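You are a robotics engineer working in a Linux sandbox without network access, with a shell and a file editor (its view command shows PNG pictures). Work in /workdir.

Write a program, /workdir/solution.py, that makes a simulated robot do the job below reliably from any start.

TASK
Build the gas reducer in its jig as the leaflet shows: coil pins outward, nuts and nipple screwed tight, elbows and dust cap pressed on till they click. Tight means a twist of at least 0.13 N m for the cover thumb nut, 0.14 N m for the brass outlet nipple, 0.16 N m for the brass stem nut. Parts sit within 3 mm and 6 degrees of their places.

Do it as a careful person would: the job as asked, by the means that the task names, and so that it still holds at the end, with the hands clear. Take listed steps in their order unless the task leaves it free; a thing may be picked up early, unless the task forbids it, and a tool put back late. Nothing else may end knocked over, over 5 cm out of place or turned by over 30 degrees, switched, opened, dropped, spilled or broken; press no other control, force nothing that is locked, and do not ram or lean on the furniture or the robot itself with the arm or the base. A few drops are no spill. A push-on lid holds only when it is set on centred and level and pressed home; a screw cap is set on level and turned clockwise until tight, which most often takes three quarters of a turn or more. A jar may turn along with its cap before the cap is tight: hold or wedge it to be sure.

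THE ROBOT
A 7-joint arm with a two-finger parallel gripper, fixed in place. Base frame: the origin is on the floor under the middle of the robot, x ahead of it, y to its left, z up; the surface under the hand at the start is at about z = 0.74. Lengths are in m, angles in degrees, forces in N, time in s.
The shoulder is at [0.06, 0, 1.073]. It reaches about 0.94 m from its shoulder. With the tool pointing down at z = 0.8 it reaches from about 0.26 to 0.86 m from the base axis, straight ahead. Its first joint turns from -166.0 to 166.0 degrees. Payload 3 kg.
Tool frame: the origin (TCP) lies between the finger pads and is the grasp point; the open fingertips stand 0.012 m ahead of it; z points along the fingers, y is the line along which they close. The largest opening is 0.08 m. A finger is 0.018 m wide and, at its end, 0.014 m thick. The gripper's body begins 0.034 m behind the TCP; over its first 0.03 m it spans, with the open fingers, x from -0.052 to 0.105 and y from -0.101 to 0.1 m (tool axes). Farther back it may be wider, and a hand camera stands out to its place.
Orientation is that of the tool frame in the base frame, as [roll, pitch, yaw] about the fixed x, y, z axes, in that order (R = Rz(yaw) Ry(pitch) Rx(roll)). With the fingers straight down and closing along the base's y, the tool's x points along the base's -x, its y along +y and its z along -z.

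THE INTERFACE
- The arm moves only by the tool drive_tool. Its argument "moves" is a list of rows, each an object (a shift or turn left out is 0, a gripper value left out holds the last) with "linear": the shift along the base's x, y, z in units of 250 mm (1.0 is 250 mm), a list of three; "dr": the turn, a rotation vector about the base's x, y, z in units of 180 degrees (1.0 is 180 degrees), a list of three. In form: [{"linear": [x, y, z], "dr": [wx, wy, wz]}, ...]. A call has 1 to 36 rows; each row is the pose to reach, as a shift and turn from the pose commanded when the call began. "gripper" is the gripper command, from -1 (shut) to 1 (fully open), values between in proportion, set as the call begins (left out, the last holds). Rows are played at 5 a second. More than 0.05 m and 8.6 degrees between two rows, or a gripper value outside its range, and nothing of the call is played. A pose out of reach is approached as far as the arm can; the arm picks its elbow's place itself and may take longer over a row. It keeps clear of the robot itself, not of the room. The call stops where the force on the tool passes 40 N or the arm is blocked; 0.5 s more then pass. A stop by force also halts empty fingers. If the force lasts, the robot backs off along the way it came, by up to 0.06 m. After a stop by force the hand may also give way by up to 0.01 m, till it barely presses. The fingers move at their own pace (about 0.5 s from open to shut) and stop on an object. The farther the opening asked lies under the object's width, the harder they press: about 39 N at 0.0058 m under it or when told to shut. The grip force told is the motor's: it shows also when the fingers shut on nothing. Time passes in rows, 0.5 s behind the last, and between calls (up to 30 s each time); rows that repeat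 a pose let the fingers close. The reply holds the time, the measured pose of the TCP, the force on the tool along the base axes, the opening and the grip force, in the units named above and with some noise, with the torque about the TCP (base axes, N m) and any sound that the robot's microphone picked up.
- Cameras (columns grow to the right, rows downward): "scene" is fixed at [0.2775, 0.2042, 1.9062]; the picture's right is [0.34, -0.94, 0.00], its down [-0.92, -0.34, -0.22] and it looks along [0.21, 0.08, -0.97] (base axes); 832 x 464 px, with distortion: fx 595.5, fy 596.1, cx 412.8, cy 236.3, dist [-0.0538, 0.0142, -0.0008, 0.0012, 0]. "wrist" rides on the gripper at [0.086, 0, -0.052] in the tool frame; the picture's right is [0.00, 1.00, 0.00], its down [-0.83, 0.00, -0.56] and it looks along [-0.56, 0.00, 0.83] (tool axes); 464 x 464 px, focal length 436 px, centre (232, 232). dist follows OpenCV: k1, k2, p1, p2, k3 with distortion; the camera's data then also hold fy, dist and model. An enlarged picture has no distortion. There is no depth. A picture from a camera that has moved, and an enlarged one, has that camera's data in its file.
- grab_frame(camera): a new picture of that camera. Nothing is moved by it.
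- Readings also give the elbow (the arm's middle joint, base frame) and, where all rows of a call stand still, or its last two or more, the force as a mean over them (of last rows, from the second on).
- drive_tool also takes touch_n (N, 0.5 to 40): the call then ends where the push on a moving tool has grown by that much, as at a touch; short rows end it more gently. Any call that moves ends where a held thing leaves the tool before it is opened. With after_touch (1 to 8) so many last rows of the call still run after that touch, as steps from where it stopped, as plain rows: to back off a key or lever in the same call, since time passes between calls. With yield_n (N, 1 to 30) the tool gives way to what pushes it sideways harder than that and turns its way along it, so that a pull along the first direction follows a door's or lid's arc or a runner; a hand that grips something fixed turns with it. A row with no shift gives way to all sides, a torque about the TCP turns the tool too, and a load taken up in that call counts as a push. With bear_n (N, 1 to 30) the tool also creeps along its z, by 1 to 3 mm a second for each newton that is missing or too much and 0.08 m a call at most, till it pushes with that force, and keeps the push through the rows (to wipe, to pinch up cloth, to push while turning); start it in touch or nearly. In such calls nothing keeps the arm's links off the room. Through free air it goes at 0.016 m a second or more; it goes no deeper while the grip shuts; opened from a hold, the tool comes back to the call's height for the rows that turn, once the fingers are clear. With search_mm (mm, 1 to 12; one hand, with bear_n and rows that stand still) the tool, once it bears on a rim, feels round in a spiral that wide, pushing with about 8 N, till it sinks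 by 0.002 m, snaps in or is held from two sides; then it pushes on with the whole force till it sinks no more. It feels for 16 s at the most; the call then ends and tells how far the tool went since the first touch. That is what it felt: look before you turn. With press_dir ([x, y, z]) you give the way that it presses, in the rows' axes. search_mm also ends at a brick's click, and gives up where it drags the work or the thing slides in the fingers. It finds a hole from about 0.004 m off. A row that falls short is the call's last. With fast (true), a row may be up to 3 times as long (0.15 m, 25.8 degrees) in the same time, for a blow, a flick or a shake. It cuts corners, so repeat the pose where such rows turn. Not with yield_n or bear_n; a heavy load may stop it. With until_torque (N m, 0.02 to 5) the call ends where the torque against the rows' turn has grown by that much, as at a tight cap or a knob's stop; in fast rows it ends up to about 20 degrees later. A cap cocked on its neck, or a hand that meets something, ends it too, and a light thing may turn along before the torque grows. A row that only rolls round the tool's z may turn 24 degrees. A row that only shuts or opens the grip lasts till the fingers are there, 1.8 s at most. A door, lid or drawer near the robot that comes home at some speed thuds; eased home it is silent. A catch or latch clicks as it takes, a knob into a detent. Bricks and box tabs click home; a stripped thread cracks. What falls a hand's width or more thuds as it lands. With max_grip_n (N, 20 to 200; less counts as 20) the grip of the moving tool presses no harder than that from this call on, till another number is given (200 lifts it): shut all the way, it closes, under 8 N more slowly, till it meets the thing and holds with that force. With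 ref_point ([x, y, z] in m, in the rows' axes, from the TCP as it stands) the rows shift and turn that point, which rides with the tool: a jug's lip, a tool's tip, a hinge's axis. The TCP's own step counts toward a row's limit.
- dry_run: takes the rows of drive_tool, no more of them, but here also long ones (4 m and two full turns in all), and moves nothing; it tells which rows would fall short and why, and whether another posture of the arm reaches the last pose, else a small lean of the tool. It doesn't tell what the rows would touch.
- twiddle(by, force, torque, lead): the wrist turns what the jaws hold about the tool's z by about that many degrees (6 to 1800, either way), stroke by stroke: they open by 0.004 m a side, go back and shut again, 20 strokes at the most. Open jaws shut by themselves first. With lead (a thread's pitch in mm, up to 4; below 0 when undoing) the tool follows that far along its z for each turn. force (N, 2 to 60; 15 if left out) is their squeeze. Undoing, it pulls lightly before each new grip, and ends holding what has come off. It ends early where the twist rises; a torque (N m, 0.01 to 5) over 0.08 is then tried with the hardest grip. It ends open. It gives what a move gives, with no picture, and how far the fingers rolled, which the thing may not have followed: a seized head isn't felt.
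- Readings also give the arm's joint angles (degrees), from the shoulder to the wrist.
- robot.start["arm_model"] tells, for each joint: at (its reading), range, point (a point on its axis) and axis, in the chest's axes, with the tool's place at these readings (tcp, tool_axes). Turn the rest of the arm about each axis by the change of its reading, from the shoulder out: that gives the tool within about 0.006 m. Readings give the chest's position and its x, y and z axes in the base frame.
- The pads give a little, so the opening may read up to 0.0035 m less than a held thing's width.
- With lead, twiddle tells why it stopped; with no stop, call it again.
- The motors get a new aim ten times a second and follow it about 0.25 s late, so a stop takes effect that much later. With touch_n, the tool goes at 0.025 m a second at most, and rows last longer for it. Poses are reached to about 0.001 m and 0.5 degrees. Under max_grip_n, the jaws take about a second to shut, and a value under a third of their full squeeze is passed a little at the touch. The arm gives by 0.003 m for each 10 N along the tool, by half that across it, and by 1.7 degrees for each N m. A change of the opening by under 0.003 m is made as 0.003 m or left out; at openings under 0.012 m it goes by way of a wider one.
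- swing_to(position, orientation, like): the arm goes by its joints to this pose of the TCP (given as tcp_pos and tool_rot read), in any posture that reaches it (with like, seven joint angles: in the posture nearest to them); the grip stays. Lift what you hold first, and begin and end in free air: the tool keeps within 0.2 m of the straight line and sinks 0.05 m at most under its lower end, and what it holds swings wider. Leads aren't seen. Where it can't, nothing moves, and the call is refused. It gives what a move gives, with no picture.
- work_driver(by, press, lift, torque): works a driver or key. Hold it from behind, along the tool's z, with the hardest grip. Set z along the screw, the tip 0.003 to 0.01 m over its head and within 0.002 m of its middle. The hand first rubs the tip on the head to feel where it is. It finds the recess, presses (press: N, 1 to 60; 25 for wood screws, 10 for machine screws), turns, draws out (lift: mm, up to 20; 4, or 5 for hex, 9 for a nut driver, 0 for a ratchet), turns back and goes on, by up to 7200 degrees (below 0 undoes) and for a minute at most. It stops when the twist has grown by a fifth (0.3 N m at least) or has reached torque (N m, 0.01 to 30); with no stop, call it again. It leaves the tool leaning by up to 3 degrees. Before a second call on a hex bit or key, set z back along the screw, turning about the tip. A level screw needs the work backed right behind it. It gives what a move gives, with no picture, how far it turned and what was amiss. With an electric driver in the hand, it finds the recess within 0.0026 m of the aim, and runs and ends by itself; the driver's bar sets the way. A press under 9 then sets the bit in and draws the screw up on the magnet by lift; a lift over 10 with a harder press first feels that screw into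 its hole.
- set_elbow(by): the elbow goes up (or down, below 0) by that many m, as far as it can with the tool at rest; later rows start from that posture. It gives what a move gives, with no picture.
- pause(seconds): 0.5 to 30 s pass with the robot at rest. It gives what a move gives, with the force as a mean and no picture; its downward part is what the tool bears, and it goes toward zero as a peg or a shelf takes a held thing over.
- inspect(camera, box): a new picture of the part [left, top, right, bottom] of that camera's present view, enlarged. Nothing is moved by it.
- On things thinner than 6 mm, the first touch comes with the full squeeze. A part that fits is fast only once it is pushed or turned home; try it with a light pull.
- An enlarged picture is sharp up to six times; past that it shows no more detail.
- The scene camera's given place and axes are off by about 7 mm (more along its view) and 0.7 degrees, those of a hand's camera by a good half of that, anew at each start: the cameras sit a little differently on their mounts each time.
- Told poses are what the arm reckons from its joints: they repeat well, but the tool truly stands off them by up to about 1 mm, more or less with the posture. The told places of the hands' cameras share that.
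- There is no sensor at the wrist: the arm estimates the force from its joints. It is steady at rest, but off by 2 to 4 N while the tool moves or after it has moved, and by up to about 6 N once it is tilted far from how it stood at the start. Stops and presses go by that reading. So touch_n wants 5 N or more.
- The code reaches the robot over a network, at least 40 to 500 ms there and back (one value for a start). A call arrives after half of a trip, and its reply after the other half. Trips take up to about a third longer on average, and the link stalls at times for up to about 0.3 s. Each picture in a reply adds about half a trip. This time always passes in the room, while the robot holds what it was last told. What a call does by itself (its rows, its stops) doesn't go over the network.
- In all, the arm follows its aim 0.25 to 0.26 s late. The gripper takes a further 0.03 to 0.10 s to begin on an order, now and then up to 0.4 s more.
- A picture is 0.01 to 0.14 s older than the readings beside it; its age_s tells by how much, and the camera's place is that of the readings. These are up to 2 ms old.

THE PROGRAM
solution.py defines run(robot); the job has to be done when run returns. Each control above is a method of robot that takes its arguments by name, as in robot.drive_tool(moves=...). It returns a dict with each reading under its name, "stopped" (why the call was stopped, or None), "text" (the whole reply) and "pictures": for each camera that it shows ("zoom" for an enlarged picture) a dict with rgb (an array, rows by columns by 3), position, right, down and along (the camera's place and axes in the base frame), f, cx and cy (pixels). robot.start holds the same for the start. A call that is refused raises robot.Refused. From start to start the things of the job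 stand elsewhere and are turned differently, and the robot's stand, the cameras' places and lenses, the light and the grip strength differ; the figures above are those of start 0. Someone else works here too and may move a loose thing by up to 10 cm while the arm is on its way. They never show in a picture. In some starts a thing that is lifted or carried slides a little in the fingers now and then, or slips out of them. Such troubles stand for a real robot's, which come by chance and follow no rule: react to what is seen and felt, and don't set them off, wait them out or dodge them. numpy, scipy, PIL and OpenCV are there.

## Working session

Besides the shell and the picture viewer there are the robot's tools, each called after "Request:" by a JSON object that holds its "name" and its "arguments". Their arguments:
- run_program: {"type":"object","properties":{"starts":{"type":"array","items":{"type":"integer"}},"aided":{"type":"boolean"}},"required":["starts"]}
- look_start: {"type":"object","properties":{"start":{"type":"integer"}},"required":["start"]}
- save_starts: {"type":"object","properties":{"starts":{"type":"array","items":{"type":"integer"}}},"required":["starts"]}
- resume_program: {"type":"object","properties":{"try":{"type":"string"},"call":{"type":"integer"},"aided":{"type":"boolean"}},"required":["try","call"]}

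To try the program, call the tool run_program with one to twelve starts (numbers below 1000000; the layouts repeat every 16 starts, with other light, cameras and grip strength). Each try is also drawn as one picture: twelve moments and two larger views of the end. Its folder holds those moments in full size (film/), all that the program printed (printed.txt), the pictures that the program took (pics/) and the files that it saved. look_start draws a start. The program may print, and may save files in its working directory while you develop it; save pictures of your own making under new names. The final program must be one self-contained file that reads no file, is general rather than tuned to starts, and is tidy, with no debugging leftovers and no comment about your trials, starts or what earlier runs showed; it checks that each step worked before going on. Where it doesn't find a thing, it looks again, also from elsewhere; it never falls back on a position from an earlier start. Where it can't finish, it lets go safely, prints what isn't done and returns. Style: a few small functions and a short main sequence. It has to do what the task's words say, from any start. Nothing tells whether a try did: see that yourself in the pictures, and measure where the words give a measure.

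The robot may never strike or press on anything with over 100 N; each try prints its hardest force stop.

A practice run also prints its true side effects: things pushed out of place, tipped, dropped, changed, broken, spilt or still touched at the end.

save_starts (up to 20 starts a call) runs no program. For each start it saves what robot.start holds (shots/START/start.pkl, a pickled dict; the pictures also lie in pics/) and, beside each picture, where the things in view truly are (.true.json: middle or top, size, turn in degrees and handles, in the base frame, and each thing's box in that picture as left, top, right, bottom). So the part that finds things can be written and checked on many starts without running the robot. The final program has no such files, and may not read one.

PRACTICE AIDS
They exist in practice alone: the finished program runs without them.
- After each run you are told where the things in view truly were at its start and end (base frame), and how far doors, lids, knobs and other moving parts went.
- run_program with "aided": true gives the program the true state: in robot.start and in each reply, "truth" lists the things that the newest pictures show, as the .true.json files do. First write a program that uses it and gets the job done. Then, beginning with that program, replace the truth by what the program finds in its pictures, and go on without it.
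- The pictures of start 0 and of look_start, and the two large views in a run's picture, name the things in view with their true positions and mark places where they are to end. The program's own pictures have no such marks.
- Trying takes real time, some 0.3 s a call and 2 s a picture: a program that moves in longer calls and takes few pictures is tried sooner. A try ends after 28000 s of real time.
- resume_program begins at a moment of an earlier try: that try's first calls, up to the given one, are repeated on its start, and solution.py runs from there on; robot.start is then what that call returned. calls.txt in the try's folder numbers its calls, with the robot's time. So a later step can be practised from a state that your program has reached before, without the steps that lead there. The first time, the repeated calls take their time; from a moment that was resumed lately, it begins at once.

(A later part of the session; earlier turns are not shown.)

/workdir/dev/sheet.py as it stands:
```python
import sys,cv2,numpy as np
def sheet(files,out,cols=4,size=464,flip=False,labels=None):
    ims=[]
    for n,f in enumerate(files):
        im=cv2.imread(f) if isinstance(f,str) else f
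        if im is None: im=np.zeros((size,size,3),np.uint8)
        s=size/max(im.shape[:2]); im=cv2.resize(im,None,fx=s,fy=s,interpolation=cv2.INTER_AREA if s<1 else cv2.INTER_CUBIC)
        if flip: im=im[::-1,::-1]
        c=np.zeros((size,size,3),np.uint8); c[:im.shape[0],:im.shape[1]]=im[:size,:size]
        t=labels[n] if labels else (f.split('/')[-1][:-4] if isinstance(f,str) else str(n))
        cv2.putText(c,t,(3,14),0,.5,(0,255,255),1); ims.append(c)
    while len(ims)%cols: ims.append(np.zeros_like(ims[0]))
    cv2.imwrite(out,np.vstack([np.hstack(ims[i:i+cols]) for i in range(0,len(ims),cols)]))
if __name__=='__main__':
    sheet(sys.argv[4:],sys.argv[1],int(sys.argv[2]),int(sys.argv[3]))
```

```bash
cd /workdir && python dev/sheet.py /tmp/s.png 6 300 runs/024_start70/m09[6-9].jpg runs/024_start70/m10[12].jpg runs/024_start70/m110.jpg runs/024_start68/m11[68].jpg runs/024_start68/m12[7-9].jpg runs/024_start67/m03[1459].jpg runs/024_start67/m04[67].jpg
```

```text
(no output)
```

View /tmp/s.png

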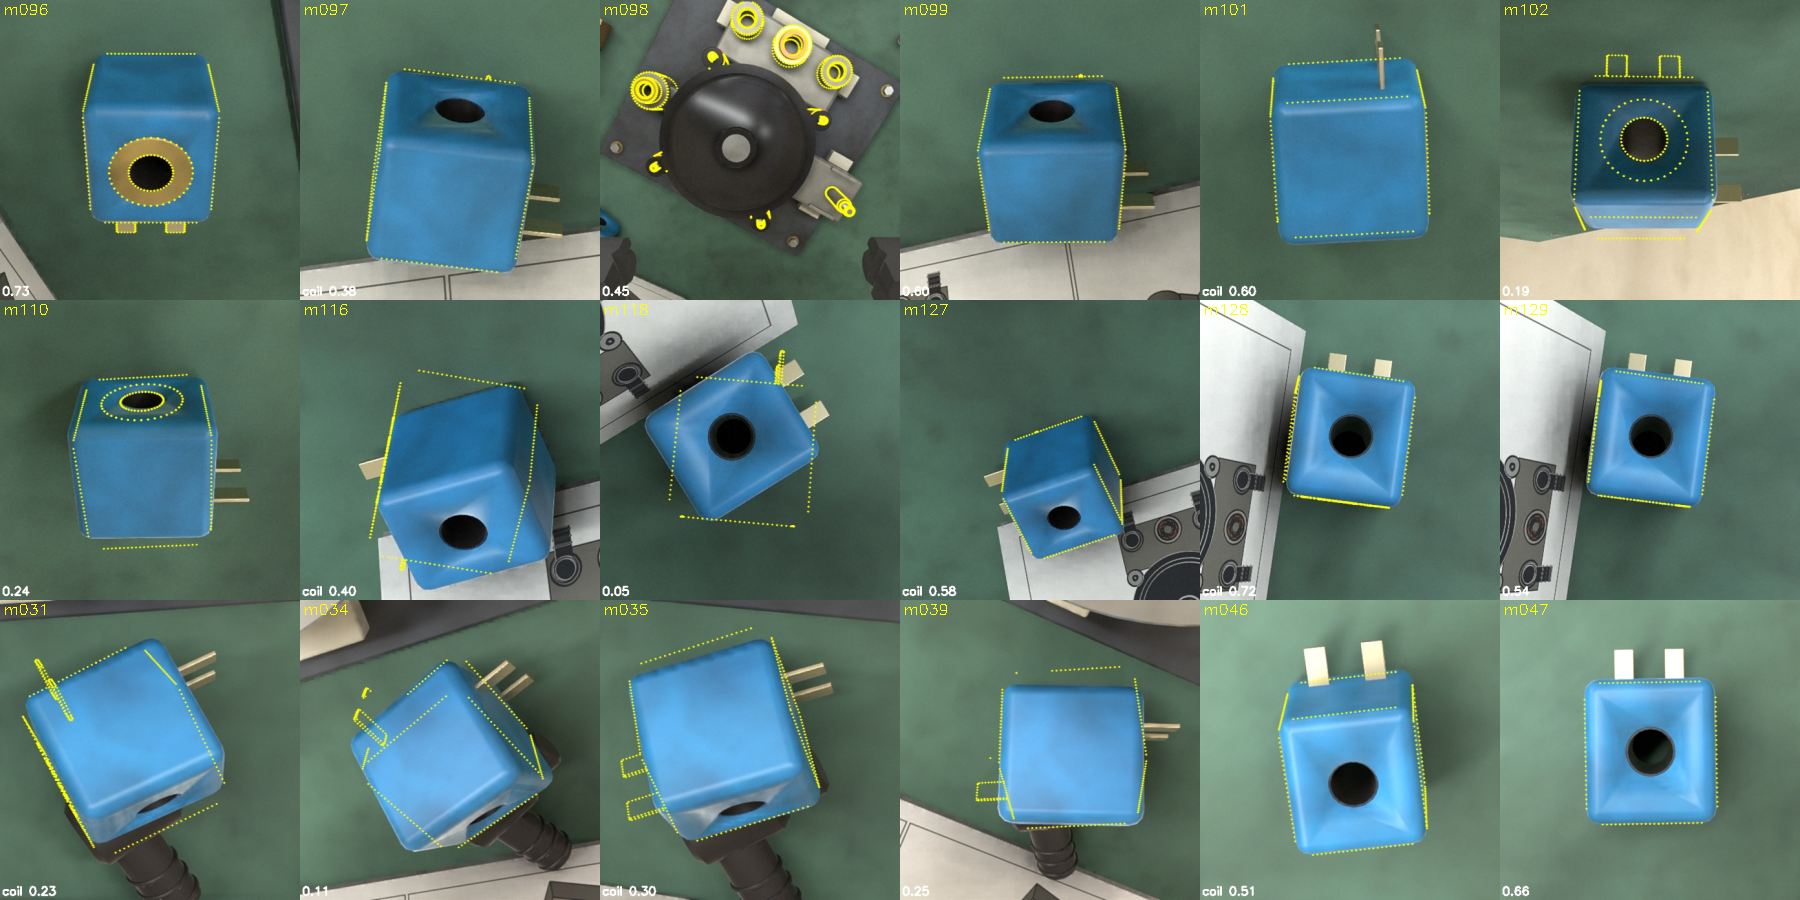

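```bash
cd /workdir && grep -B14 "DONE coil" runs/024_start67/log.txt | cut -c1-170; grep -n -E "plan coil|rec m.*coil" runs/024_start67/log.txt | cut -c1-150| tail -8; sed -n '25,50p' runs/024_start68/log.txt | cut -c1-150 | grep -v "changes \[\]"
```

```text
    #279 drive {'touch_n': 8} t 784.9 [623.1 -15.4 780.4] F [-2.1, 0.5, -2.2] gap 36.0 29.2 j [ 52  57 -40 107 -36  58 -44] stopped in row 3: TOUCH
    #280 drive {'bear_n': 8, 'search_mm': 3, 'press_dir': [0, 0, -1]} t 802.3 [627.5 -17.8 773.6] F [-4.5, -0.4, 7.5] gap 35.7 29.4 j [ 49  57 -38 107 -36  57 -44] the to
  lowered True off [ 5.4 -3.4  0.1] z 0.1
    #283 set_e {'by': 0.2} t 807.5 [628.3 -16.5 822.7] F [-2.1, 2.0, -0.9] gap 44.9 0.0 j [ 33  42 -20 109 -54  67 -39] out of reach, approached as far as the arm can: ro
== plan coil True t 807.5 # 284 at [622. -18. 759.] tilt 0 tool [-90.  12.   0.] -> [353. 497. 785.] [135.  12.  -0.] w 36 e 3.5 cpu 0.2
   m71 look d [ 4.8 -1.  -0. ] match 0.33
    #289 drive {'touch_n': 8} t 823.9 [626.7 -14.6 772.4] F [-1.2, 0.9, 0.0] gap 42.8 0.0 j [ 14  35 -16 119  40  34  56] 
    #290 drive {'gripper': -1.0} t 825.4 [626.6 -14.5 772.4] F [-1.2, 0.8, -0.2] gap 36.0 28.9 j [ 14  35 -16 119  40  34  56] 
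   m72 hand d [-0.1 -0.7 -0.1] [ 0.1 -0.9  0.5] drift [-0.2  0.7 -0.3] matches [0.46 0.51 0.51 0.52]
    #295 drive {'touch_n': 8} t 843.1 [350.9 498.  822.1] F [-1.4, 2.5, -2.7] gap 35.7 28.9 j [ 47  30  15 117 -31  42 -50] 
    #296 drive {'touch_n': 8} t 844.7 [350.8 498.  818.8] F [-1.1, 1.7, -1.4] gap 35.7 28.7 j [ 47  30  15 117 -31  42 -50] stopped in row 2: TOUCH
  lowered True off [-0.5  0.5  0.4] z 46.4
   m73 d [ 0.2  -0.19  0.  ] [-0.   -0.   -0.06] match 0.44
   m74 check d [-0.2 -0.3 -0.1] [ 0.7  0.2 -0.6] drift [-0.4  0.8 -0.3] matches [0.45 0.42 0.42 0.42]
DONE coil 859.1
58: rec m35 [491. 542.] 33 ('coil', 0.3, 'tilt', 112) 9.7
62:== plan coil False t 359.1 # 146 at [495. 527. 762.] tilt 112 tool [69. -0. -1.] -> [700. -79. 757.] [ 75. -22.   0.] w 40 e 10.4 cpu 3.0
67: rec m41 [491. 543.] 33 ('coil', 0.32, 'tilt', 110) 8.8
76: rec m46 [705. -80.] 34 ('coil', 0.51, 'tilt', 90) 3.6
77:== plan coil False t 447.0 # 177 at [704. -78. 754.] tilt 90 tool [ 1. 36.  0.] -> [717. 184. 759.] [105. -54.  -0.] w 36 e 25.0 cpu 0.5
115: rec m66 [716. -71.] 33 ('coil', 0.22, 'tilt', 90) 4.2
118:== plan coil False t 757.0 # 269 at [710. -75. 754.] tilt 90 tool [ 90. -36.   0.] -> [622. -12. 739.] [90. 54.  0.] w 36 e 9.0 cpu 0.5
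127:== plan coil True t 807.5 # 284 at [622. -18. 759.] tilt 0 tool [-90.  12.   0.] -> [353. 497. 785.] [135.  12.  -0.] w 36 e 3.5 cpu 0.2
== plan lever True t 186.0 # 70 at [783. -70. 745.] tilt 0 tool [32. -0.  0.] -> [529. 389. 781.] [-45.  -0.  -0.] w 11.2 e 4.2 cpu 0.2
   m23 look d [ 1.   0.2 -0. ] match 0.46
    #74 drive {'touch_n': 8} t 198.4 [794.6 -63.5 752.7] F [1.7, 0.1, 3.4] gap 18.4 0.2 j [  2  60  -9  74  10  47 -42] 
    #75 drive {'gripper': -1.0} t 199.8 [794.5 -63.6 752.4] F [1.6, 0.3, 3.1] gap 11.4 21.0 j [  2  60  -9  74  10  47 -42] 
DROP lever at [752. 101. 847.] in jig [361. -47. 108.]
Trying again, since injected slip.
 rec m24 [732.  88.] 26 None 3.7
 rec m25 [730.  89.] 25 ('stem nut', 0.49, 'tilt', 91) 3.5
 rec m26 [739.  97.] 15 ('stem nut', 0.36, 'tilt', 87) 3.0
   m30 changes [(130, 248), (173, 319), (99, 171)]
   m31 tumbled [737. 104. 763.] -> [726. 107. 792.] tilt 104 match 0.28 cpu 8.6
   m32 tumbled [804. 161. 757.] -> [798. 135. 792.] tilt 62 match 0.33 cpu 9.3
   m33 tumbled [647.  82. 849.] -> [683. 109. 872.] tilt 67 match 0.42 cpu 9.2
   m35 tumbled [683. 109. 860.] -> [695. 149. 882.] tilt 118 match 0.21 cpu 8.9
   m36 second look [699. 106. 843.] tilt 67 match 0.19
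   m37 tumbled [798. 135. 780.] -> [793. 113. 804.] tilt 84 match 0.38 cpu 8.6
   m38 second look [802. 117. 777.] tilt 84 match 0.23
   m39 tumbled [726. 107. 780.] -> [740. 126. 805.] tilt 21 match 0.21 cpu 8.0
   m40 second look [743. 102. 757.] tilt 99 match 0.19
   m41 d [0.15 0.18 0.  ] [ 0.   -0.    0.01] match 0.45
```

```bash
cd /workdir && python dev/sheet.py /tmp/s.png 6 300 runs/024_start67/m07[124].jpg runs/024_start68/m024.jpg runs/024_start68/m031.jpg runs/024_start68/m040.jpg $(for n in $(sed -n '224,330p' runs/024_start67/log.txt | grep -E "rec m.*lever|look d|second look" | grep -o -E "m[0-9]+" | head -6); do printf "runs/024_start67/m%03d.jpg " ${n#m}; done) $(for s in 69 77; do for n in $(grep -E "second look" runs/024_start$s/log.txt | grep -o -E "m[0-9]+" | head -1); do printf "runs/024_start$s/m%03d.jpg " ${n#m}; done; done); sed -n '224,330p' runs/024_start67/log.txt | grep -E "DROP|== |Trying|FAILED|rec m.*lever" | cut -c1-170 | head -30
```

```text
== plan lever True t 1232.2 # 462 at [460. 164. 745.] tilt 0 tool [-163.   -0.    0.] -> [425. 424. 781.] [135.   0.  -0.] w 11.2 e 4.3 cpu 0.2
DROP lever at [471. 168. 801.] in jig [ 214. -148.   62.]
Trying again, since injected slip.
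 rec m115 [475. 131.] 42 ('lever', 0.22, 'tilt', 0) 3.0
== plan lever False t 1271.5 # 480 at [477. 129. 745.] tilt 0 NO WAY
== rough [47. 17.  1.] w 26 e 3.8 cpu 5
== plan lever False t 1386.2 # 521 at [710. -68. 749.] tilt 34 NO WAY
== rough [ 0. 23. -2.] w 19 e 2.5 cpu 5
== plan lever False t 1496.4 # 563 at [712. -65. 749.] tilt 33 NO WAY
== rough [-26.   1.   1.] w 15 e 2.9 cpu 5
== plan lever False t 1797.5 # 695 at [711. -70. 750.] tilt 33 NO WAY
== rough [-29.  -9.  -0.] w 18 e 2.3 cpu 5
== plan lever False t 1902.5 # 736 at [708. -71. 749.] tilt 33 NO WAY
== rough [-3. -2.  0.] w 14 e 2.2 cpu 4
```

View /tmp/s.png

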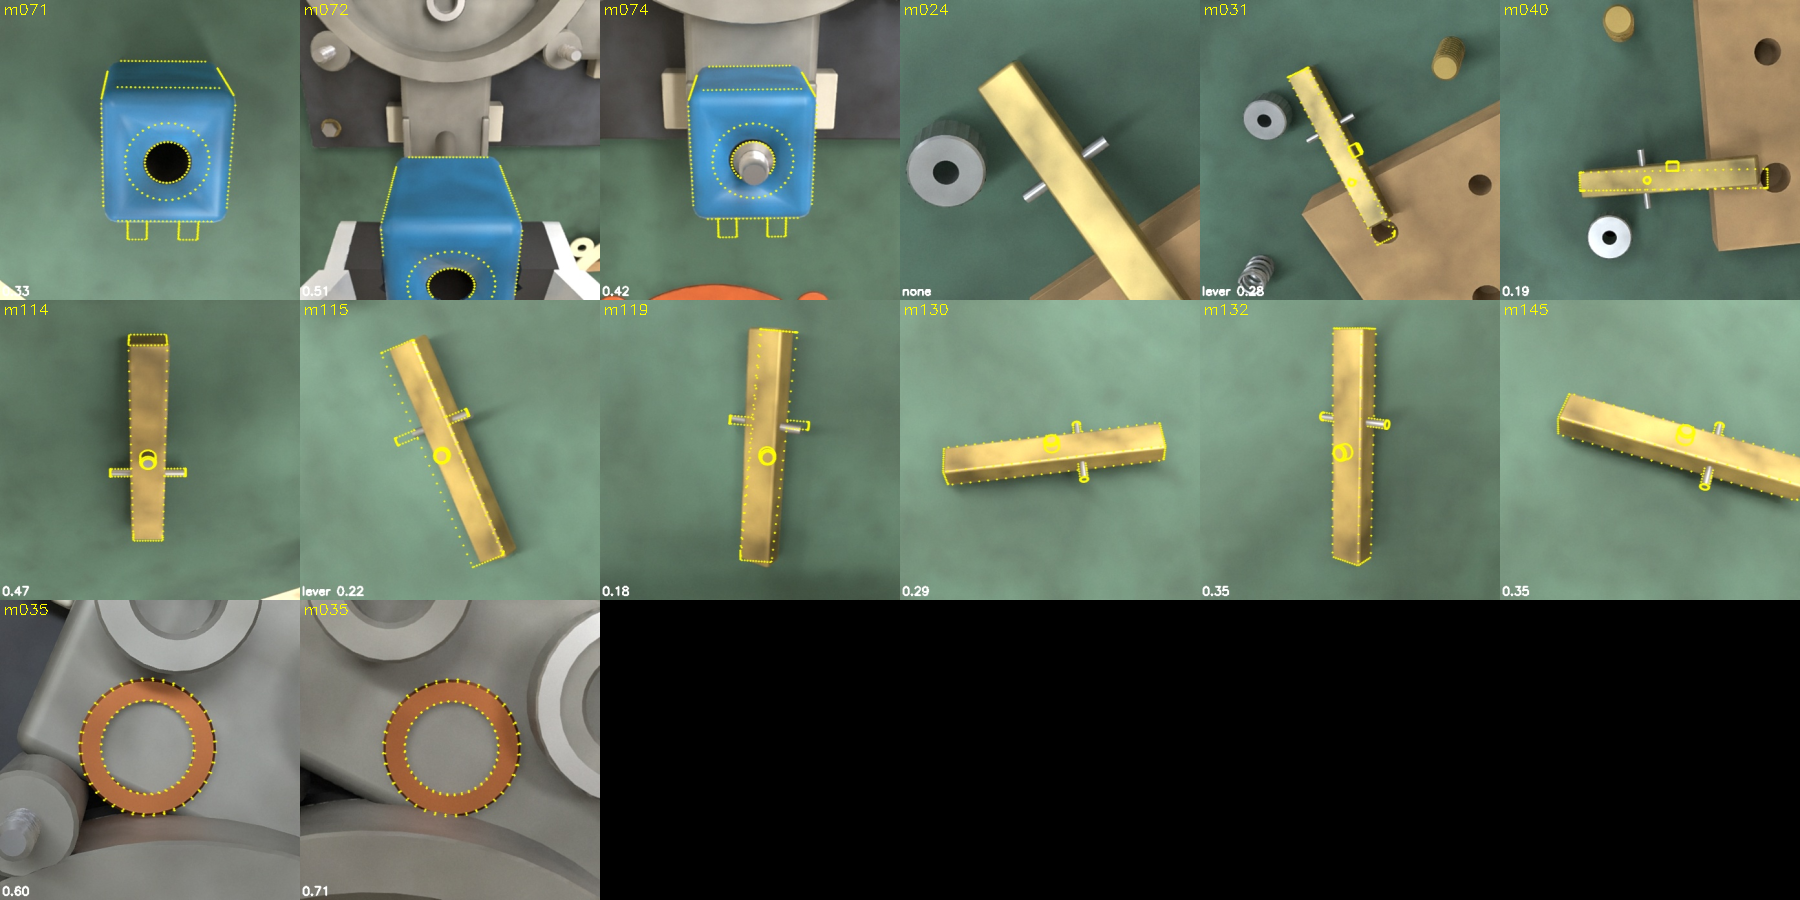

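```bash
cd /workdir; wc -l src/*.py; cat src/a_geometry.py src/b_solids.py
```

```text
   82 src/a_geometry.py
  167 src/b_solids.py
  140 src/c_parts.py
  196 src/d_fitting.py
  142 src/e_arm.py
  128 src/f_bench.py
  437 src/g_seeing.py
  370 src/h_work.py
 1662 total
"""Builds the gas reducer in its jig, step by step as its leaflet shows.

Lengths are in mm and angles in degrees; a pose is a 4x4 matrix. Every part has a small solid model that is
fitted to the wrist camera's pictures: on the bench, in the fingers and in its final place.
"""
import contextlib
import functools
import heapq
import itertools
from dataclasses import dataclass, field

import cv2
import numpy as np
from scipy.spatial.transform import Rotation


class Trouble(Exception):
    """A step did not work out."""


# ---------------------------------------------------------------- poses

inv = np.linalg.inv
norm = np.linalg.norm
NOTHING = np.empty((0, 3))
UP = np.array([0.0, 0.0, 1.0])
DICE = np.random.default_rng(0)


def shift(x=0.0, y=0.0, z=0.0):
    pose = np.eye(4)
    pose[:3, 3] = x, y, z
    return pose


def turn(x=0.0, y=0.0, z=0.0):
    """The pose of a rotation vector."""
    pose = np.eye(4)
    pose[:3, :3] = cv2.Rodrigues(np.radians([x, y, z]))[0]
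    return pose


def nudge(six):
    return shift(*six[:3]) @ turn(*six[3:6])


def raised(pose, by):
    return shift(z=by) @ pose


def turn_of(pose):
    return Rotation.from_matrix(pose[:3, :3]).as_rotvec(degrees=True)


def apply(pose, points):
    return np.asarray(points) @ pose[:3, :3].T + pose[:3, 3]


def unit(v):
    return v / (norm(v, axis=-1, keepdims=True) + 1e-12)


def heading(v):
    return np.degrees(np.arctan2(v[1], v[0]))


def angle(a, b):
    return np.degrees(np.arccos(np.clip(unit(a) @ unit(b), -1, 1)))


def wrap(a, period=360):
    return (a + period / 2) % period - period / 2


def downward(yaw, pitch=0.0, roll=0.0):
    """A tool that points down; the camera looks the way of `yaw`, and a positive pitch raises it."""
    return turn(z=yaw) @ turn(y=pitch) @ turn(x=roll) @ turn(y=180)


def leaning(tool):
    """The yaw, pitch and roll of a tool pose, as `downward` takes them."""
    return Rotation.from_matrix((tool @ turn(y=180))[:3, :3]).as_euler('ZYX', degrees=True)


# ---------------------------------------------------------------- solids

def steps_between(a, b, step):
    return np.linspace(a, b, int(norm(np.subtract(b, a)) / step) + 2)


def along_line(a, b, gap=1.0):
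    """Points on a straight edge, with their tangents."""
    count = int(np.clip(norm(b - a) / gap + 0.37, 1, 24))
    points = a + np.outer((np.arange(count) + 0.5) / count, b - a)
    return points, np.tile(unit(b - a), (count, 1))


def ring(radius, height, count):
    a = np.arange(count) * 2 * np.pi / count
    return np.stack([radius * np.cos(a), radius * np.sin(a), np.full(count, float(height))], 1)


class Lathe:
    """A turned solid: its outer and inner profile as (radius, height) from the bottom up."""

    def __init__(self, outer, inner=()):
        self.outer, self.inner = np.array(outer, float), np.array(inner, float).reshape(-1, 2)
        radius = self.outer[:, 0].max()
        self.low, self.high = np.array([-radius, -radius, outer[0][1]]), np.array([radius, radius, outer[-1][1]])

    def contains(self, p, margin):
        r, h = np.hypot(p[:, 0], p[:, 1]), p[:, 2]
        within = r < np.interp(h, self.outer[:, 1], self.outer[:, 0]) + margin
        if len(self.inner):
            within &= r > np.interp(h, self.inner[:, 1], self.inner[:, 0], left=-99, right=-99) - margin
        return within

    def edges(self, eye):
        for r, h in np.vstack([self.outer, self.inner]):
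            points = ring(r, h, 120 if r > 25 else 40)
            yield points, unit(np.cross([0, 0, 1], points))
        for (r0, h0), (r1, h1) in zip(self.outer, self.outer[1:]):
            if h1 - h0 > 1.5:
                cosine = (r0 + (eye[2] - h0) * (r1 - r0) / (h1 - h0)) / (norm(eye[:2]) + 1e-9)
                for side in (-1, 1) if abs(cosine) < 1 else ():
                    a = np.radians(heading(eye)) + side * np.arccos(cosine)
                    way = np.array([np.cos(a), np.sin(a)])
                    yield along_line(np.append(r0 * way, h0), np.append(r1 * way, h1), 0.6)

    @functools.cache
    def skin(self, step):
        back = self.inner[::-1] if len(self.inner) else self.outer[[-1, 0]] * (0, 1)
        profile = np.vstack([self.outer, back, self.outer[:1]])
        return np.vstack([ring(r, h, int(6.3 * r / step) + 1)
                          for a, b in zip(profile, profile[1:]) for r, h in steps_between(a, b, step)])


class Spring(Lathe):
    """A helix of round wire with flat ends."""

    def __init__(self, radius, height, turns, wire, flat=0.5):
        super().__init__([(radius + wire, 0), (radius + wire, height)])
        a = np.radians(np.arange(0, 360 * turns, 4))
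        rise = np.interp(a / (2 * np.pi), [flat, turns - flat], [wire, height - wire])
        self.path = np.stack([radius * np.cos(a), radius * np.sin(a), rise], 1)
        self.wire = wire

    def contains(self, p, margin):
        return np.zeros(len(p), bool)

    def edges(self, eye):
        path = self.path[::3]
        tangents = unit(np.gradient(path, axis=0))
        across = unit(np.cross(tangents, eye - path)) * self.wire
        return [(path + across, tangents), (path - across, tangents)]

    def skin(self, step):
        return np.vstack([self.path + side * self.wire * way for way in np.eye(3) for side in (-1, 1)])


class Block:
    """A box, given by its spans along x, y and z; its edges may be rounded."""

    def __init__(self, spans, rounding):
        self.low, self.high = np.array(spans, float).T
        self.rounding, self.core = rounding, (self.low + rounding, self.high - rounding)
        self.corners = np.array(list(itertools.product(*zip(*self.core))))

    def contains(self, p, margin):
        return norm(p - np.clip(p, *self.core), axis=1) <= max(self.rounding + margin, 0)

    def edges(self, eye):
        for i, k in itertools.product(range(8), (1, 2, 4)):
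            if not i & k:
                points, tangents = along_line(self.corners[i], self.corners[i + k])
                for side in {-self.rounding, self.rounding}:
                    yield points + side * unit(np.cross(tangents, eye - points)), tangents

    @functools.cache
    def skin(self, step):
        spans = [steps_between(a, b, step) for a, b in zip(self.low, self.high)]
        faces = [np.meshgrid(*(span[[0, -1]] if i == k else span for i, span in enumerate(spans))) for k in range(3)]
        return np.vstack([np.reshape(face, (3, -1)).T for face in faces])


class Shape:
    """Solids at their poses. Those that are not `drawn` hide things and take up room, but give no edges."""

    def __init__(self, solids=()):
        self.solids = list(solids)

    def __add__(self, other):
        return Shape(self.solids + other.solids)

    def at(self, pose):
        return Shape((solid, pose @ own, drawn) for solid, own, drawn in self.solids)

    def around(self, point, reach):
        """Only the solids that come within reach of a point."""
        def distance(solid, own):
            p = apply(inv(own), point)
            return norm(p - np.clip(p, solid.low, solid.high))

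        return Shape(entry for entry in self.solids if distance(*entry[:2]) < reach)

    def plain(self):
        return Shape((solid, own, False) for solid, own, _ in self.solids)

    def contains(self, points, margin):
        hit = np.zeros(len(points), bool)
        for solid, own, _ in self.solids:
            p = (points - own[:3, 3]) @ own[:3, :3]
            near = np.flatnonzero(((p > solid.low - margin) & (p < solid.high + margin)).all(1))
            hit[near] |= solid.contains(p[near], margin)
        return hit

    def edges(self, eye):
        """Points and tangents of all edges and outlines, for an eye at that place."""
        points, tangents = [NOTHING], [NOTHING]
        for solid, own, drawn in self.solids:
            for p, t in solid.edges(apply(inv(own), eye)) if drawn else ():
                points.append(apply(own, p))
                tangents.append(t @ own[:3, :3].T)
        return np.vstack(points), np.vstack(tangents)

    def hides(self, points, eye):
        steps = np.geomspace(0.5, min(130, 0.8 * norm(points - eye, axis=1).min()), 40)
        rays = points[:, None] + steps[:, None] * unit(eye - points)[:, None]
        return self.contains(rays.reshape(-1, 3), -0.12).reshape(len(points), -1).any(1)

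    def skin(self, step):
        """Points all over the surface, that far apart."""
        return np.vstack([NOTHING] + [apply(own, solid.skin(step)) for solid, own, _ in self.solids])


def one(solid):
    return Shape([(solid, np.eye(4), True)])


def lathe(outer, inner=(), x=0, y=0):
    return one(Lathe(outer, inner)).at(shift(x, y))


def block(*spans, rounding=0):
    return one(Block(spans, rounding))


def join(shapes):
    return sum(shapes, Shape())
```

```bash
cd /workdir; cat src/c_parts.py src/d_fitting.py
```

```text
# ---------------------------------------------------------------- the parts, the jig and the hand

def barrel(radius, low, high, chamfer=0.0, foot=0.0):
    """The profile of a cylinder with chamfers at its top and its foot; a bore's chamfer is negative."""
    profile = [(radius - foot, low), (radius, low + foot), (radius, high - abs(chamfer)), (radius - chamfer, high)]
    return list(dict.fromkeys(profile))


def lugs(thickness):
    return join(lathe(barrel(9, 0, thickness), barrel(3.4, 0, thickness), x, y) for x, y in STUDS)


def pinch(width, x=0.0, y=0.0, z=0.0, line=(0, 1, 0)):
    """A way to hold a part: its width there, the point between the pads, and the line along which they close."""
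    return width, np.array([x, y, z]), unit(np.array(line, float))


@dataclass(eq=False)
class Part:
    """A kind of part. Its frame stands on the middle of its foot, as it sits in the finished reducer.

    It serves the same after a turn by `period` about its z. `lying` are the other ways in which it comes to rest,
    and `holes` the places in the rack that hold it upright.
    """
    name: str
    shape: Shape
    colour: tuple
    pinches: list
    period: int = 1
    lying: list = field(default_factory=list)
    holes: list = field(default_factory=list)

    def __post_init__(self):
        self.points = self.shape.skin(1.2)
        low, high = self.points.min(0), self.points.max(0)
        self.middle, self.height = (low + high) / 2, high[2]
        self.radius = norm(self.points - self.middle, axis=1).max()
        coiled = isinstance(self.shape.solids[0][0], Spring)
        self.spins = range(20, 360, 20) if coiled else {60: (15, 30, 45), 360: (180,)}.get(self.period, ())
        turned = [way @ shift(*-self.middle) for way in [np.eye(4)] + self.lying]
        self.rests = [raised(way, -apply(way, self.points)[:, 2].min()) for way in turned]

    def variants(self, pose):
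        return [pose @ turn(z=a) for a in range(0, 360, max(self.period, 15))]

    def lookalikes(self, pose):
        """Turns about its own z that a coarse look does not tell from this pose."""
        return [pose @ turn(z=a) for a in self.spins]

    def like(self, pose, other):
        """The variant of a pose that is turned most like the other one."""
        return pose @ turn(z=self.period * round(heading((inv(pose) @ other)[:3, 0]) / self.period))


# Tints of the parts against that of the bench top.
BRASS, GREY, BLUE, CREAM = (0.4, -0.38), (0.25, 0.11), (-0.23, 0.38), (0.27, -0.03)
ORANGE, RED, COPPER = (0.87, -0.35), (1.0, 0.12), (0.7, -0.25)
STUDS = [(-53.03, 53.03), (53.03, -53.03), (53.03, 53.03), (-53.03, -53.03)]
ON_SIDE, ON_HEAD, ENDWISE = turn(y=90), turn(y=180), (0, 0, 1)
DIAGONALS = [(1, 1, 0), (1, 1.7, 0), (1.7, 1, 0)]
BARB = lathe(barrel(7.3, 8, 36.2, 1), barrel(6, 15, 36.2)) + join(lathe(barrel(8.2, h, h + 0.05)) for h in (21, 27, 33))
HEXAGON = join(block((-9.5, 9.5), (-5.48, 5.48), (12.6, 20.5)).at(turn(z=a)) for a in (0, 60, 120))

NARROW_SPRING = Part('narrow spring', one(Spring(5.95, 17.8, 5, 0.8, 0.57)), GREY, [pinch(13.5, z=13)], lying=[ON_SIDE])
WIDE_SPRING = Part('wide spring', one(Spring(8.55, 20, 4, 0.85, 0.55)), GREY, [pinch(18.8, z=14)], lying=[ON_SIDE])
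SEAT = Part('valve seat', lathe(barrel(5, 0, 8.2, 0, 0.8) + barrel(8, 8.2, 17.3, 0.8, 0.8), barrel(2.35, 17.2, 17.3)),
            BRASS, [pinch(16, z=13.5), pinch(16, z=9.5)], lying=[turn(y=69), ON_SIDE, ON_HEAD])
LEVER = Part('lever', block((-39.8, 39.8), (-5.6, 5.6), (0, 8)) + lathe(barrel(2.55, 8, 12, 0.5))
             + lathe(barrel(1.35, -13.2, 13.2)).at(shift(-10, 0, 4) @ turn(x=90)), BRASS, [pinch(11.2, 12, 0, 4.5)], 360)
GASKET = Part('gasket', lathe(barrel(68, 0, 1.5), barrel(56.85, 0, 1.5)) + lugs(1.5), CREAM, [pinch(11.2, 0, 62.4, 5)], 90)
GASKET.rests.append(shift(z=12))
DIAPHRAGM = Part('diaphragm', lathe(barrel(68, 0, 1.5) + barrel(35.8, 1.5, 2.7) + barrel(6.5, 2.7, 15.3, 1)) + lugs(1.5),
                 ORANGE, [pinch(13, z=10, line=line) for line in DIAGONALS], 90)
COVER = Part('cover', lathe(barrel(68, 0, 4) + [(60, 4)]) + lathe([(60, 4), (42, 12), (16, 15.6)]).plain()
             + lathe(barrel(16, 15.6, 27.8, 1.2) + barrel(11.1, 27.8, 28.2)) + lugs(4),
             GREY, [pinch(32, z=27, line=line) for line in DIAGONALS], 90)
THUMB_NUT = Part('thumb nut', lathe(barrel(7.2, 0, 5) + barrel(10, 5, 16, 0.6, 0.6), barrel(3.3, 0, 16)),
                 GREY, [pinch(20, z=19), pinch(20, z=11), pinch(20, z=7)], lying=[ON_SIDE, ON_HEAD])
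STRAINER = Part('strainer', lathe(barrel(6, 0, 30, 1.1, 1.1)), BRASS, [pinch(12, z=25), pinch(30, z=15, line=ENDWISE)],
                lying=[ON_SIDE], holes=[shift(80, -28, 12)])
COPPER_WASHER = Part('copper washer', lathe(barrel(12.5, 0, 1.8, 0.4, 0.4), barrel(8.54, 0, 1.8)), COPPER, [pinch(25, z=0.9)])
STEEL_WASHER = Part('steel washer', lathe(barrel(12, 0, 1.8, 0.4, 0.4), barrel(6.33, 0, 1.8)), GREY, [pinch(24, z=0.9)])
CAP = Part('dust cap', lathe(barrel(14.5, 0, 21, 0.7), barrel(11.2, 0, 21)) + lathe(barrel(14.5, 21, 23.5, 0.7, 0.7)),
           RED, [pinch(29, z=16)], lying=[ON_SIDE, ON_HEAD])
NIPPLE = Part('nipple', HEXAGON + lathe(barrel(6, 1, 55)).plain()
              + lathe(barrel(7.75, 0, 12.6, 0, 0.7) + barrel(7.9, 20.5, 54) + [(8.6, 56.4), (7.5, 62)], barrel(6.6, 0, 62)),
              BRASS, [pinch(15.8, z=42), pinch(62, z=31, line=ENDWISE)], 60, [turn(y=92.3)], [shift(-70, 28, 8)])
ELBOW = Part('elbow', lathe(barrel(6.9, 0, 5, 0, 1.2) + barrel(6.9, 6.9, 14) + barrel(10.85, 14, 42, 2, 2)) + BARB.at(shift(z=31) @ ON_SIDE),
             GREY, [pinch(21.7, z=34), pinch(47, 12.7, 0, 31, (1, 0, 0)), pinch(42, z=21, line=ENDWISE)], 360,
             [turn(y=5.8) @ turn(x=90), turn(y=5.8) @ turn(x=-90)], [shift(55, 28, 8), shift(-5, 28, 8)])
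COIL = Part('coil', block((-20, 20), (-18, 18), (0, 38.9), rounding=3.8) + lathe(barrel(11.5, 38.9, 39), barrel(6.1, 38.9, 39))
            + join(block((-31, -20), span, (28, 28.8)) for span in ((-11, -5), (5, 11))), BLUE,
            [pinch(36, z=30), pinch(40, z=34, line=(1, 0, 0)), pinch(36, z=18), pinch(40, z=14, line=(1, 0, 0))], 360,
            [ON_SIDE, turn(x=90), turn(x=-90)])
STEM_NUT = Part('stem nut', lathe(barrel(8.2, 0, 5) + barrel(12, 5, 16, 0.6, 0.6), barrel(4.3, 0, 16)),
                BRASS, [pinch(24, z=11), pinch(24, z=7)], lying=[ON_SIDE, ON_HEAD])
PARTS = [NARROW_SPRING, WIDE_SPRING, SEAT, LEVER, GASKET, DIAPHRAGM, COVER, THUMB_NUT, STRAINER, COPPER_WASHER,
         STEEL_WASHER, CAP, NIPPLE, ELBOW, COIL, STEM_NUT]

CASTING = join([
    lathe(barrel(68, 6, 56, 0.6), barrel(57.9, 24, 56)), lathe(barrel(58, 6, 24)).plain(),
    lathe(barrel(4.4, 24, 34, 1.2), x=30), lathe(barrel(10, 24, 33, 0.6), barrel(5.2, 24, 33, -0.8), x=-32),
    lathe(barrel(17, 6, 42.1, 0.6) + barrel(10.93, 42.1, 54, 0.55), barrel(6.3, 42, 54, -1), x=94),
    lathe(barrel(16.6, 31, 47.5, 0.3), barrel(8.3, 31, 46, -0.8) + barrel(13, 46, 47.5), y=-98),
    lathe(barrel(5.8, 46, 83.2, 1.9) + barrel(4, 83.2, 94.8, 1), x=-102),
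    *(lathe(barrel(13.95, 31, 46, 0.57), barrel(7.3, 31, 46, -1), x, -98) for x in (-46, 46)),
    *(lathe(barrel(8.85, 10, 56, 0.5) + barrel(3, 56, 70.4, 1), (), x, y) for x, y in STUDS),
    *(block(x, y, z) for y in ((-11.8, -6.8), (6.8, 11.8)) for x, z in
      [((-15.9, -4.1), (24, 43.9)), ((-15.9, -13.3), (43.9, 52.85)), ((-6.7, -4.1), (43.9, 52.85))]),
    (block((-61, 61), (-113, -63), (6, 31)) + block((-124, -60), (-22, 22), (6, 46)) + block((60, 80), (-12, 12), (6, 31))).plain()])
BOLT = lathe(barrel(6.4, 6, 6.75)) + lathe(barrel(4.8, 6, 11)).plain()
NEST = block((-75, 75), (-112, -88), (6, 17)) + block((-30, 30), (-127, -116), (6, 17)) + block((-116, -91), (-35, 35), (6, 17))
JIG = join([block((-124.7, 124.7), (-131, 89.7), (0, 5.35)), CASTING, NEST.plain(),
            *(BOLT.at(shift(x, y)) for x in (-110, 110) for y in (-117, 75))])

PEGS = {COPPER_WASHER: shift(-80, -28, 29), STEEL_WASHER: shift(-27, -28, 29)}
RACK = join([block((-110, 110), (-55, 55), (0, 20)),
             lathe(barrel(10, 20, 29) + barrel(8, 29, 33.3, 0.7), (), -80, -28),
             lathe(barrel(8, 20, 29) + barrel(5.8, 29, 33.3, 0.7), (), -27, -28),
             *(lathe(barrel(r, 19.9, 20), (), x, y) for r, x, y in
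               [(5.35, 27, -28), (6.35, 80, -28), (8.35, -70, 28), (7.35, -5, 28), (7.35, 55, 28)])])
RACK_FLATS = [shift(x, y, 20) for x, y in ((-38, 36), (25, 36), (54, -36), (92, 20))]
GASKET_REST = join(block((-72, 72), span, (0, 12)) for span in ((-35, -25), (25, 35))) + block((-8, 8), (-25, 25), (0, 5))
LEAFLET = block((-213, 213), (0, 310), (-1, 0)).at(turn(x=60))

PALM = join([block((-18, 18), (-101, 101), (-70, -34)), block((-27, 27), (-101, 101), (-110, -70)),
             block((-52, 80), (-14, 14), (-85, -62)), block((-52, -18), (-14, 14), (-62, -46)),
             block((-11, 11), (-15, 15), (-12, 12)).at(shift(92, 0, -66) @ turn(y=-34)), lathe(barrel(50, -270, -110))])
FINGER = block((-9, 9), (0, 14), (-10, 12.7)) + block((-11, 11), (0, 24), (-35, -10))


def fingers(gap):
    return FINGER.at(shift(y=gap / 2)) + FINGER.at(turn(z=180) @ shift(y=gap / 2))


@functools.cache
def hand_points(*gaps):
    return np.vstack([PALM.skin(6)] + [fingers(gap).skin(3) for gap in gaps])


# ---------------------------------------------------------------- fitting shapes to pictures

def grown(mask, by):
    """A mask grown by so many pixels, or shrunk if the number is negative."""
    disc = cv2.getStructuringElement(cv2.MORPH_ELLIPSE, (2 * int(abs(by)) + 1,) * 2)
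    return (cv2.dilate if by > 0 else cv2.erode)(mask.astype(np.uint8), disc) > 0


class View:
    """A picture with its camera. `told` is the camera's pose as reported, `pose` the corrected one."""

    def __init__(self, picture, correction=np.eye(4)):
        self.picture, self.correction, self.rgb, self.f = picture, correction, picture['rgb'], picture['f']
        self.centre = np.array([picture['cx'], picture['cy']]) - 0.5
        self.size = np.array(self.rgb.shape[1::-1])
        axes = np.stack([picture['right'], picture['down'], picture['along']], 1)
        self.told = shift(*1000 * np.array(picture['position']))
        self.told[:3, :3] = Rotation.from_matrix(axes).as_matrix()
        self.pose = self.told @ correction

    def scale(self, point):
        """Pixels to a millimetre at that point."""
        return self.f / apply(inv(self.pose), point)[2]

    def coarser(self, size):
        lens = {key: self.picture[key] * size / self.size[0] for key in ('f', 'cx', 'cy')}
        rgb = cv2.resize(self.rgb, (size, size), interpolation=cv2.INTER_AREA)
        return View({**self.picture, **lens, 'rgb': rgb}, self.correction)

    @property
    def grid(self):
        return np.stack(np.meshgrid(*map(np.arange, self.size)), -1)

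    def slopes(self):
        """How steeply the colour changes along the rows and the columns, in units of the grain."""
        smooth = cv2.GaussianBlur(np.log(self.rgb.astype(np.float32) + 12), (0, 0), 1.1)
        slopes = [cv2.Sobel(smooth, -1, 1 - k, k, scale=1 / 8) for k in (0, 1)]
        noise = max(0.004, 3 * float(np.median(norm(slopes[0], axis=2))))
        return [slope / noise for slope in slopes]

    def tint(self):
        """Red and blue against green at each pixel; shadows do not show in it."""
        log = np.log(cv2.GaussianBlur(self.rgb.astype(np.float32), (0, 0), 0.7) + 6)
        return log[..., ::2] - log[..., 1:2]

    def edginess(self):
        """For eight directions, how surely an edge runs across that direction at each pixel."""
        contrast = np.array([self.contrast(self.grid, way[:2]) for way in ring(1, 0, 16)[:8]], np.float32)
        return contrast ** 2 / (contrast ** 2 + 6)

    def pixels(self, points):
        """Projects points that are given in the camera's axes."""
        return self.centre + self.f * points[..., :2] / np.maximum(points[..., 2:], 1)

    def project(self, points):
        return self.pixels(apply(inv(self.pose), points))

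    def shows(self, pixels, border=3):
        return ((pixels > border) & (pixels < self.size - 1 - border)).all(-1)

    def cover(self, points, grow=0):
        """The mask of the pixels on which these surface points fall, grown by so many pixels."""
        mask, pixels = np.zeros(self.rgb.shape[:2], np.uint8), self.project(points)
        columns, rows = np.round(pixels[self.shows(pixels, -0.5)]).astype(int).T
        mask[rows, columns] = 1
        return grown(grown(mask, grow + 1), -1)

    def on_plane(self, pixels, point, normal):
        """The points that these pixels look at on the plane through a point."""
        flat = (np.asarray(pixels, float) - self.centre) / self.f
        rays = flat @ self.pose[:3, :2].T + self.pose[:3, 2]
        return self.pose[:3, 3] + rays * ((point - self.pose[:3, 3]) @ normal / (rays @ normal))[..., None]

    def on_level(self, pixels, z):
        return self.on_plane(pixels, z * UP, UP)

    def facing(self, point):
        """A frame at a point, with its z along the line of sight and its x along the picture's rows."""
        frame, sight = shift(*point), unit(point - self.pose[:3, 3])
        across = unit(np.cross(self.pose[:3, 1], sight))
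        frame[:3, :3] = np.stack([across, np.cross(sight, across), sight], 1)
        return frame

    def contrast(self, pixels, normals):
        """How steeply the colour changes at these pixels along these normals."""
        grid = pixels.astype(np.float32)
        dx, dy = (cv2.remap(s, grid[..., 0], grid[..., 1], cv2.INTER_LINEAR) for s in self.slopes)
        across = norm(dx * normals[..., :1] + dy * normals[..., 1:], axis=-1)
        aside = norm(dx * normals[..., 1:] - dy * normals[..., :1], axis=-1)
        return np.maximum(across - aside, 0)

    def outline(self, points, tangents):
        """Pixels and unit normals of edge points that are given in the camera's axes."""
        pixels = self.pixels(points)
        way = unit(self.pixels(points + 0.1 * tangents) - pixels)
        return pixels, way[..., ::-1] * (1, -1)

    def visible(self, shape, seen):
        """The edge points and tangents of a shape that show when it has the pose `seen` in the camera's axes."""
        eye = inv(seen)[:3, 3]
        points, tangents = shape.edges(eye)
        keep = self.shows(self.pixels(apply(seen, points)))
        if keep.any():
            keep[keep] = ~shape.hides(points[keep], eye)
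        return points[keep], tangents[keep]


def edge_marks(view, shape, seen, reach):
    """For each visible edge point: its pixel, its normal, and the picture's edges within reach along that."""
    points, tangents = view.visible(shape, seen)
    if len(points) < 8:
        return None
    pixels, normals = view.outline(apply(seen, points), tangents @ seen[:3, :3].T)
    scale = view.f / apply(seen, points)[:, 2].mean()
    span = int(np.ceil(max(3.0, reach * scale)))
    steps = np.arange(-span, span + 1)
    line = pixels[:, None] + steps[:, None] * normals[:, None]
    profile = sum(view.contrast(line + side * normals[:, None, ::-1] * (1, -1), normals[:, None])
                  for side in (-1.5, 0, 1.5)) / 3
    before, here, after = profile[:, :-2], profile[:, 1:-1], profile[:, 2:]
    peak = (here > before) & (here >= after) & (here > 0.7)
    offsets = steps[1:-1] + peak * 0.5 * (after - before) / np.maximum(2 * here - before - after, 1e-6)
    return points, pixels, normals, offsets, peak * here ** 2 / (here ** 2 + 4), scale


def fit(sights, spread, widths=(1.0, 0.6, 0.35, 0.2, 0.12)):
    """Finds the numbers x that lay shapes on their pictures; returns them and the share of edges that match.

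    A sight is (view, shape, seen), with seen(x) the shape's pose in the camera's axes. `spread` is how far each
    number is expected to lie from zero, and `widths` how far the edges may be off in each round.
    """
    x, prior = np.zeros(len(spread)), np.diag(1 / np.square(spread))
    for width in widths:
        terms = []
        for view, shape, seen in sights:
            marks = edge_marks(view, shape, seen(x), 2.5 * width)
            if marks:
                points, pixels, normals, offsets, weights, scale = marks
                moved = [view.pixels(apply(seen(x + d), points)) - pixels for d in 0.01 * np.eye(len(x))]
                slope = np.einsum('kni,ni->nk', moved, normals) / 0.01
                terms.append((slope, offsets, weights, max(0.7, width * scale)))
        if not terms:
            return x, 0.0
        step = np.zeros(len(x))
        for _ in range(8):
            matrix, vector, matched = prior.copy(), -prior @ x, []
            for slope, offsets, weights, blur in terms:
                pull = weights * np.exp(-0.5 * ((offsets - (slope @ step)[:, None]) / blur) ** 2)
                matched.append(pull.max(1))
                pull /= (pull.sum(1, keepdims=True) + 0.15) * (2 * blur) ** 2
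                matrix += slope.T @ (slope * pull.sum(1, keepdims=True))
                vector += slope.T @ (pull * offsets).sum(1)
            step = np.linalg.solve(matrix, vector)
        x = x + step
    return x, float(np.concatenate(matched).mean())


def slide(maps, layers, pixels, reach):
    """The mean of the maps under these pixels, for every shift of them within reach."""
    padded = np.pad(maps, ((0, 0), (reach, reach), (reach, reach)))
    windows = np.lib.stride_tricks.sliding_window_view(padded, (2 * reach + 1,) * 2, (1, 2))
    columns, rows = np.round(pixels).astype(int).T
    return windows[layers, rows, columns].mean(0)


def scan(view, shape, poses, middle, reach, others=Shape(), normal=UP, worth=None):
    """Slides a shape in a plane from each of these poses over the picture; returns where they match, the best first.

    Poses that look quite different are ranked by `worth`, a function of their outline's pixels and its match.
    """
    found = []
    for pose in poses:
        seen, centre = inv(view.pose) @ pose, apply(pose, middle)
        points, tangents = view.visible(shape + others.plain().at(inv(pose)), seen)
        if len(points) > 20:
            pixels, normals = view.outline(apply(seen, points), tangents @ seen[:3, :3].T)
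            once = np.unique(np.round(pixels) @ (1, 1000), return_index=True)[1] if worth else slice(None)
            span = int(reach * view.scale(centre)) + 1
            score = slide(view.edginess, np.round(heading(normals[once].T) / 22.5).astype(int) % 8, pixels[once], span)
            step = np.array(np.unravel_index(score.argmax(), score.shape))[::-1] - span
            moved = view.on_plane(view.project(centre) + step, centre, normal) - centre
            found.append((worth(pixels + step, score.max()) if worth else score.max(), shift(*moved) @ pose))
    return [pose for _, pose in sorted(found, key=lambda pair: -pair[0])]


def measure(view, shape, pose, frame, spread, others=Shape()):
    """Fits a shape near its pose; `spread` holds for shifts along and turns about the axes of the frame."""
    scene, camera = shape + others.plain().at(inv(pose)), inv(view.pose)
    widths = [w for w in (2.5, 1.6, 1.0, 0.6, 0.35, 0.2, 0.12) if w <= max(spread[:3])]
    x, match = fit([(view, scene, lambda x: camera @ frame @ nudge(x) @ inv(frame) @ pose)], spread, widths)
    return frame @ nudge(x) @ inv(frame) @ pose, match
```

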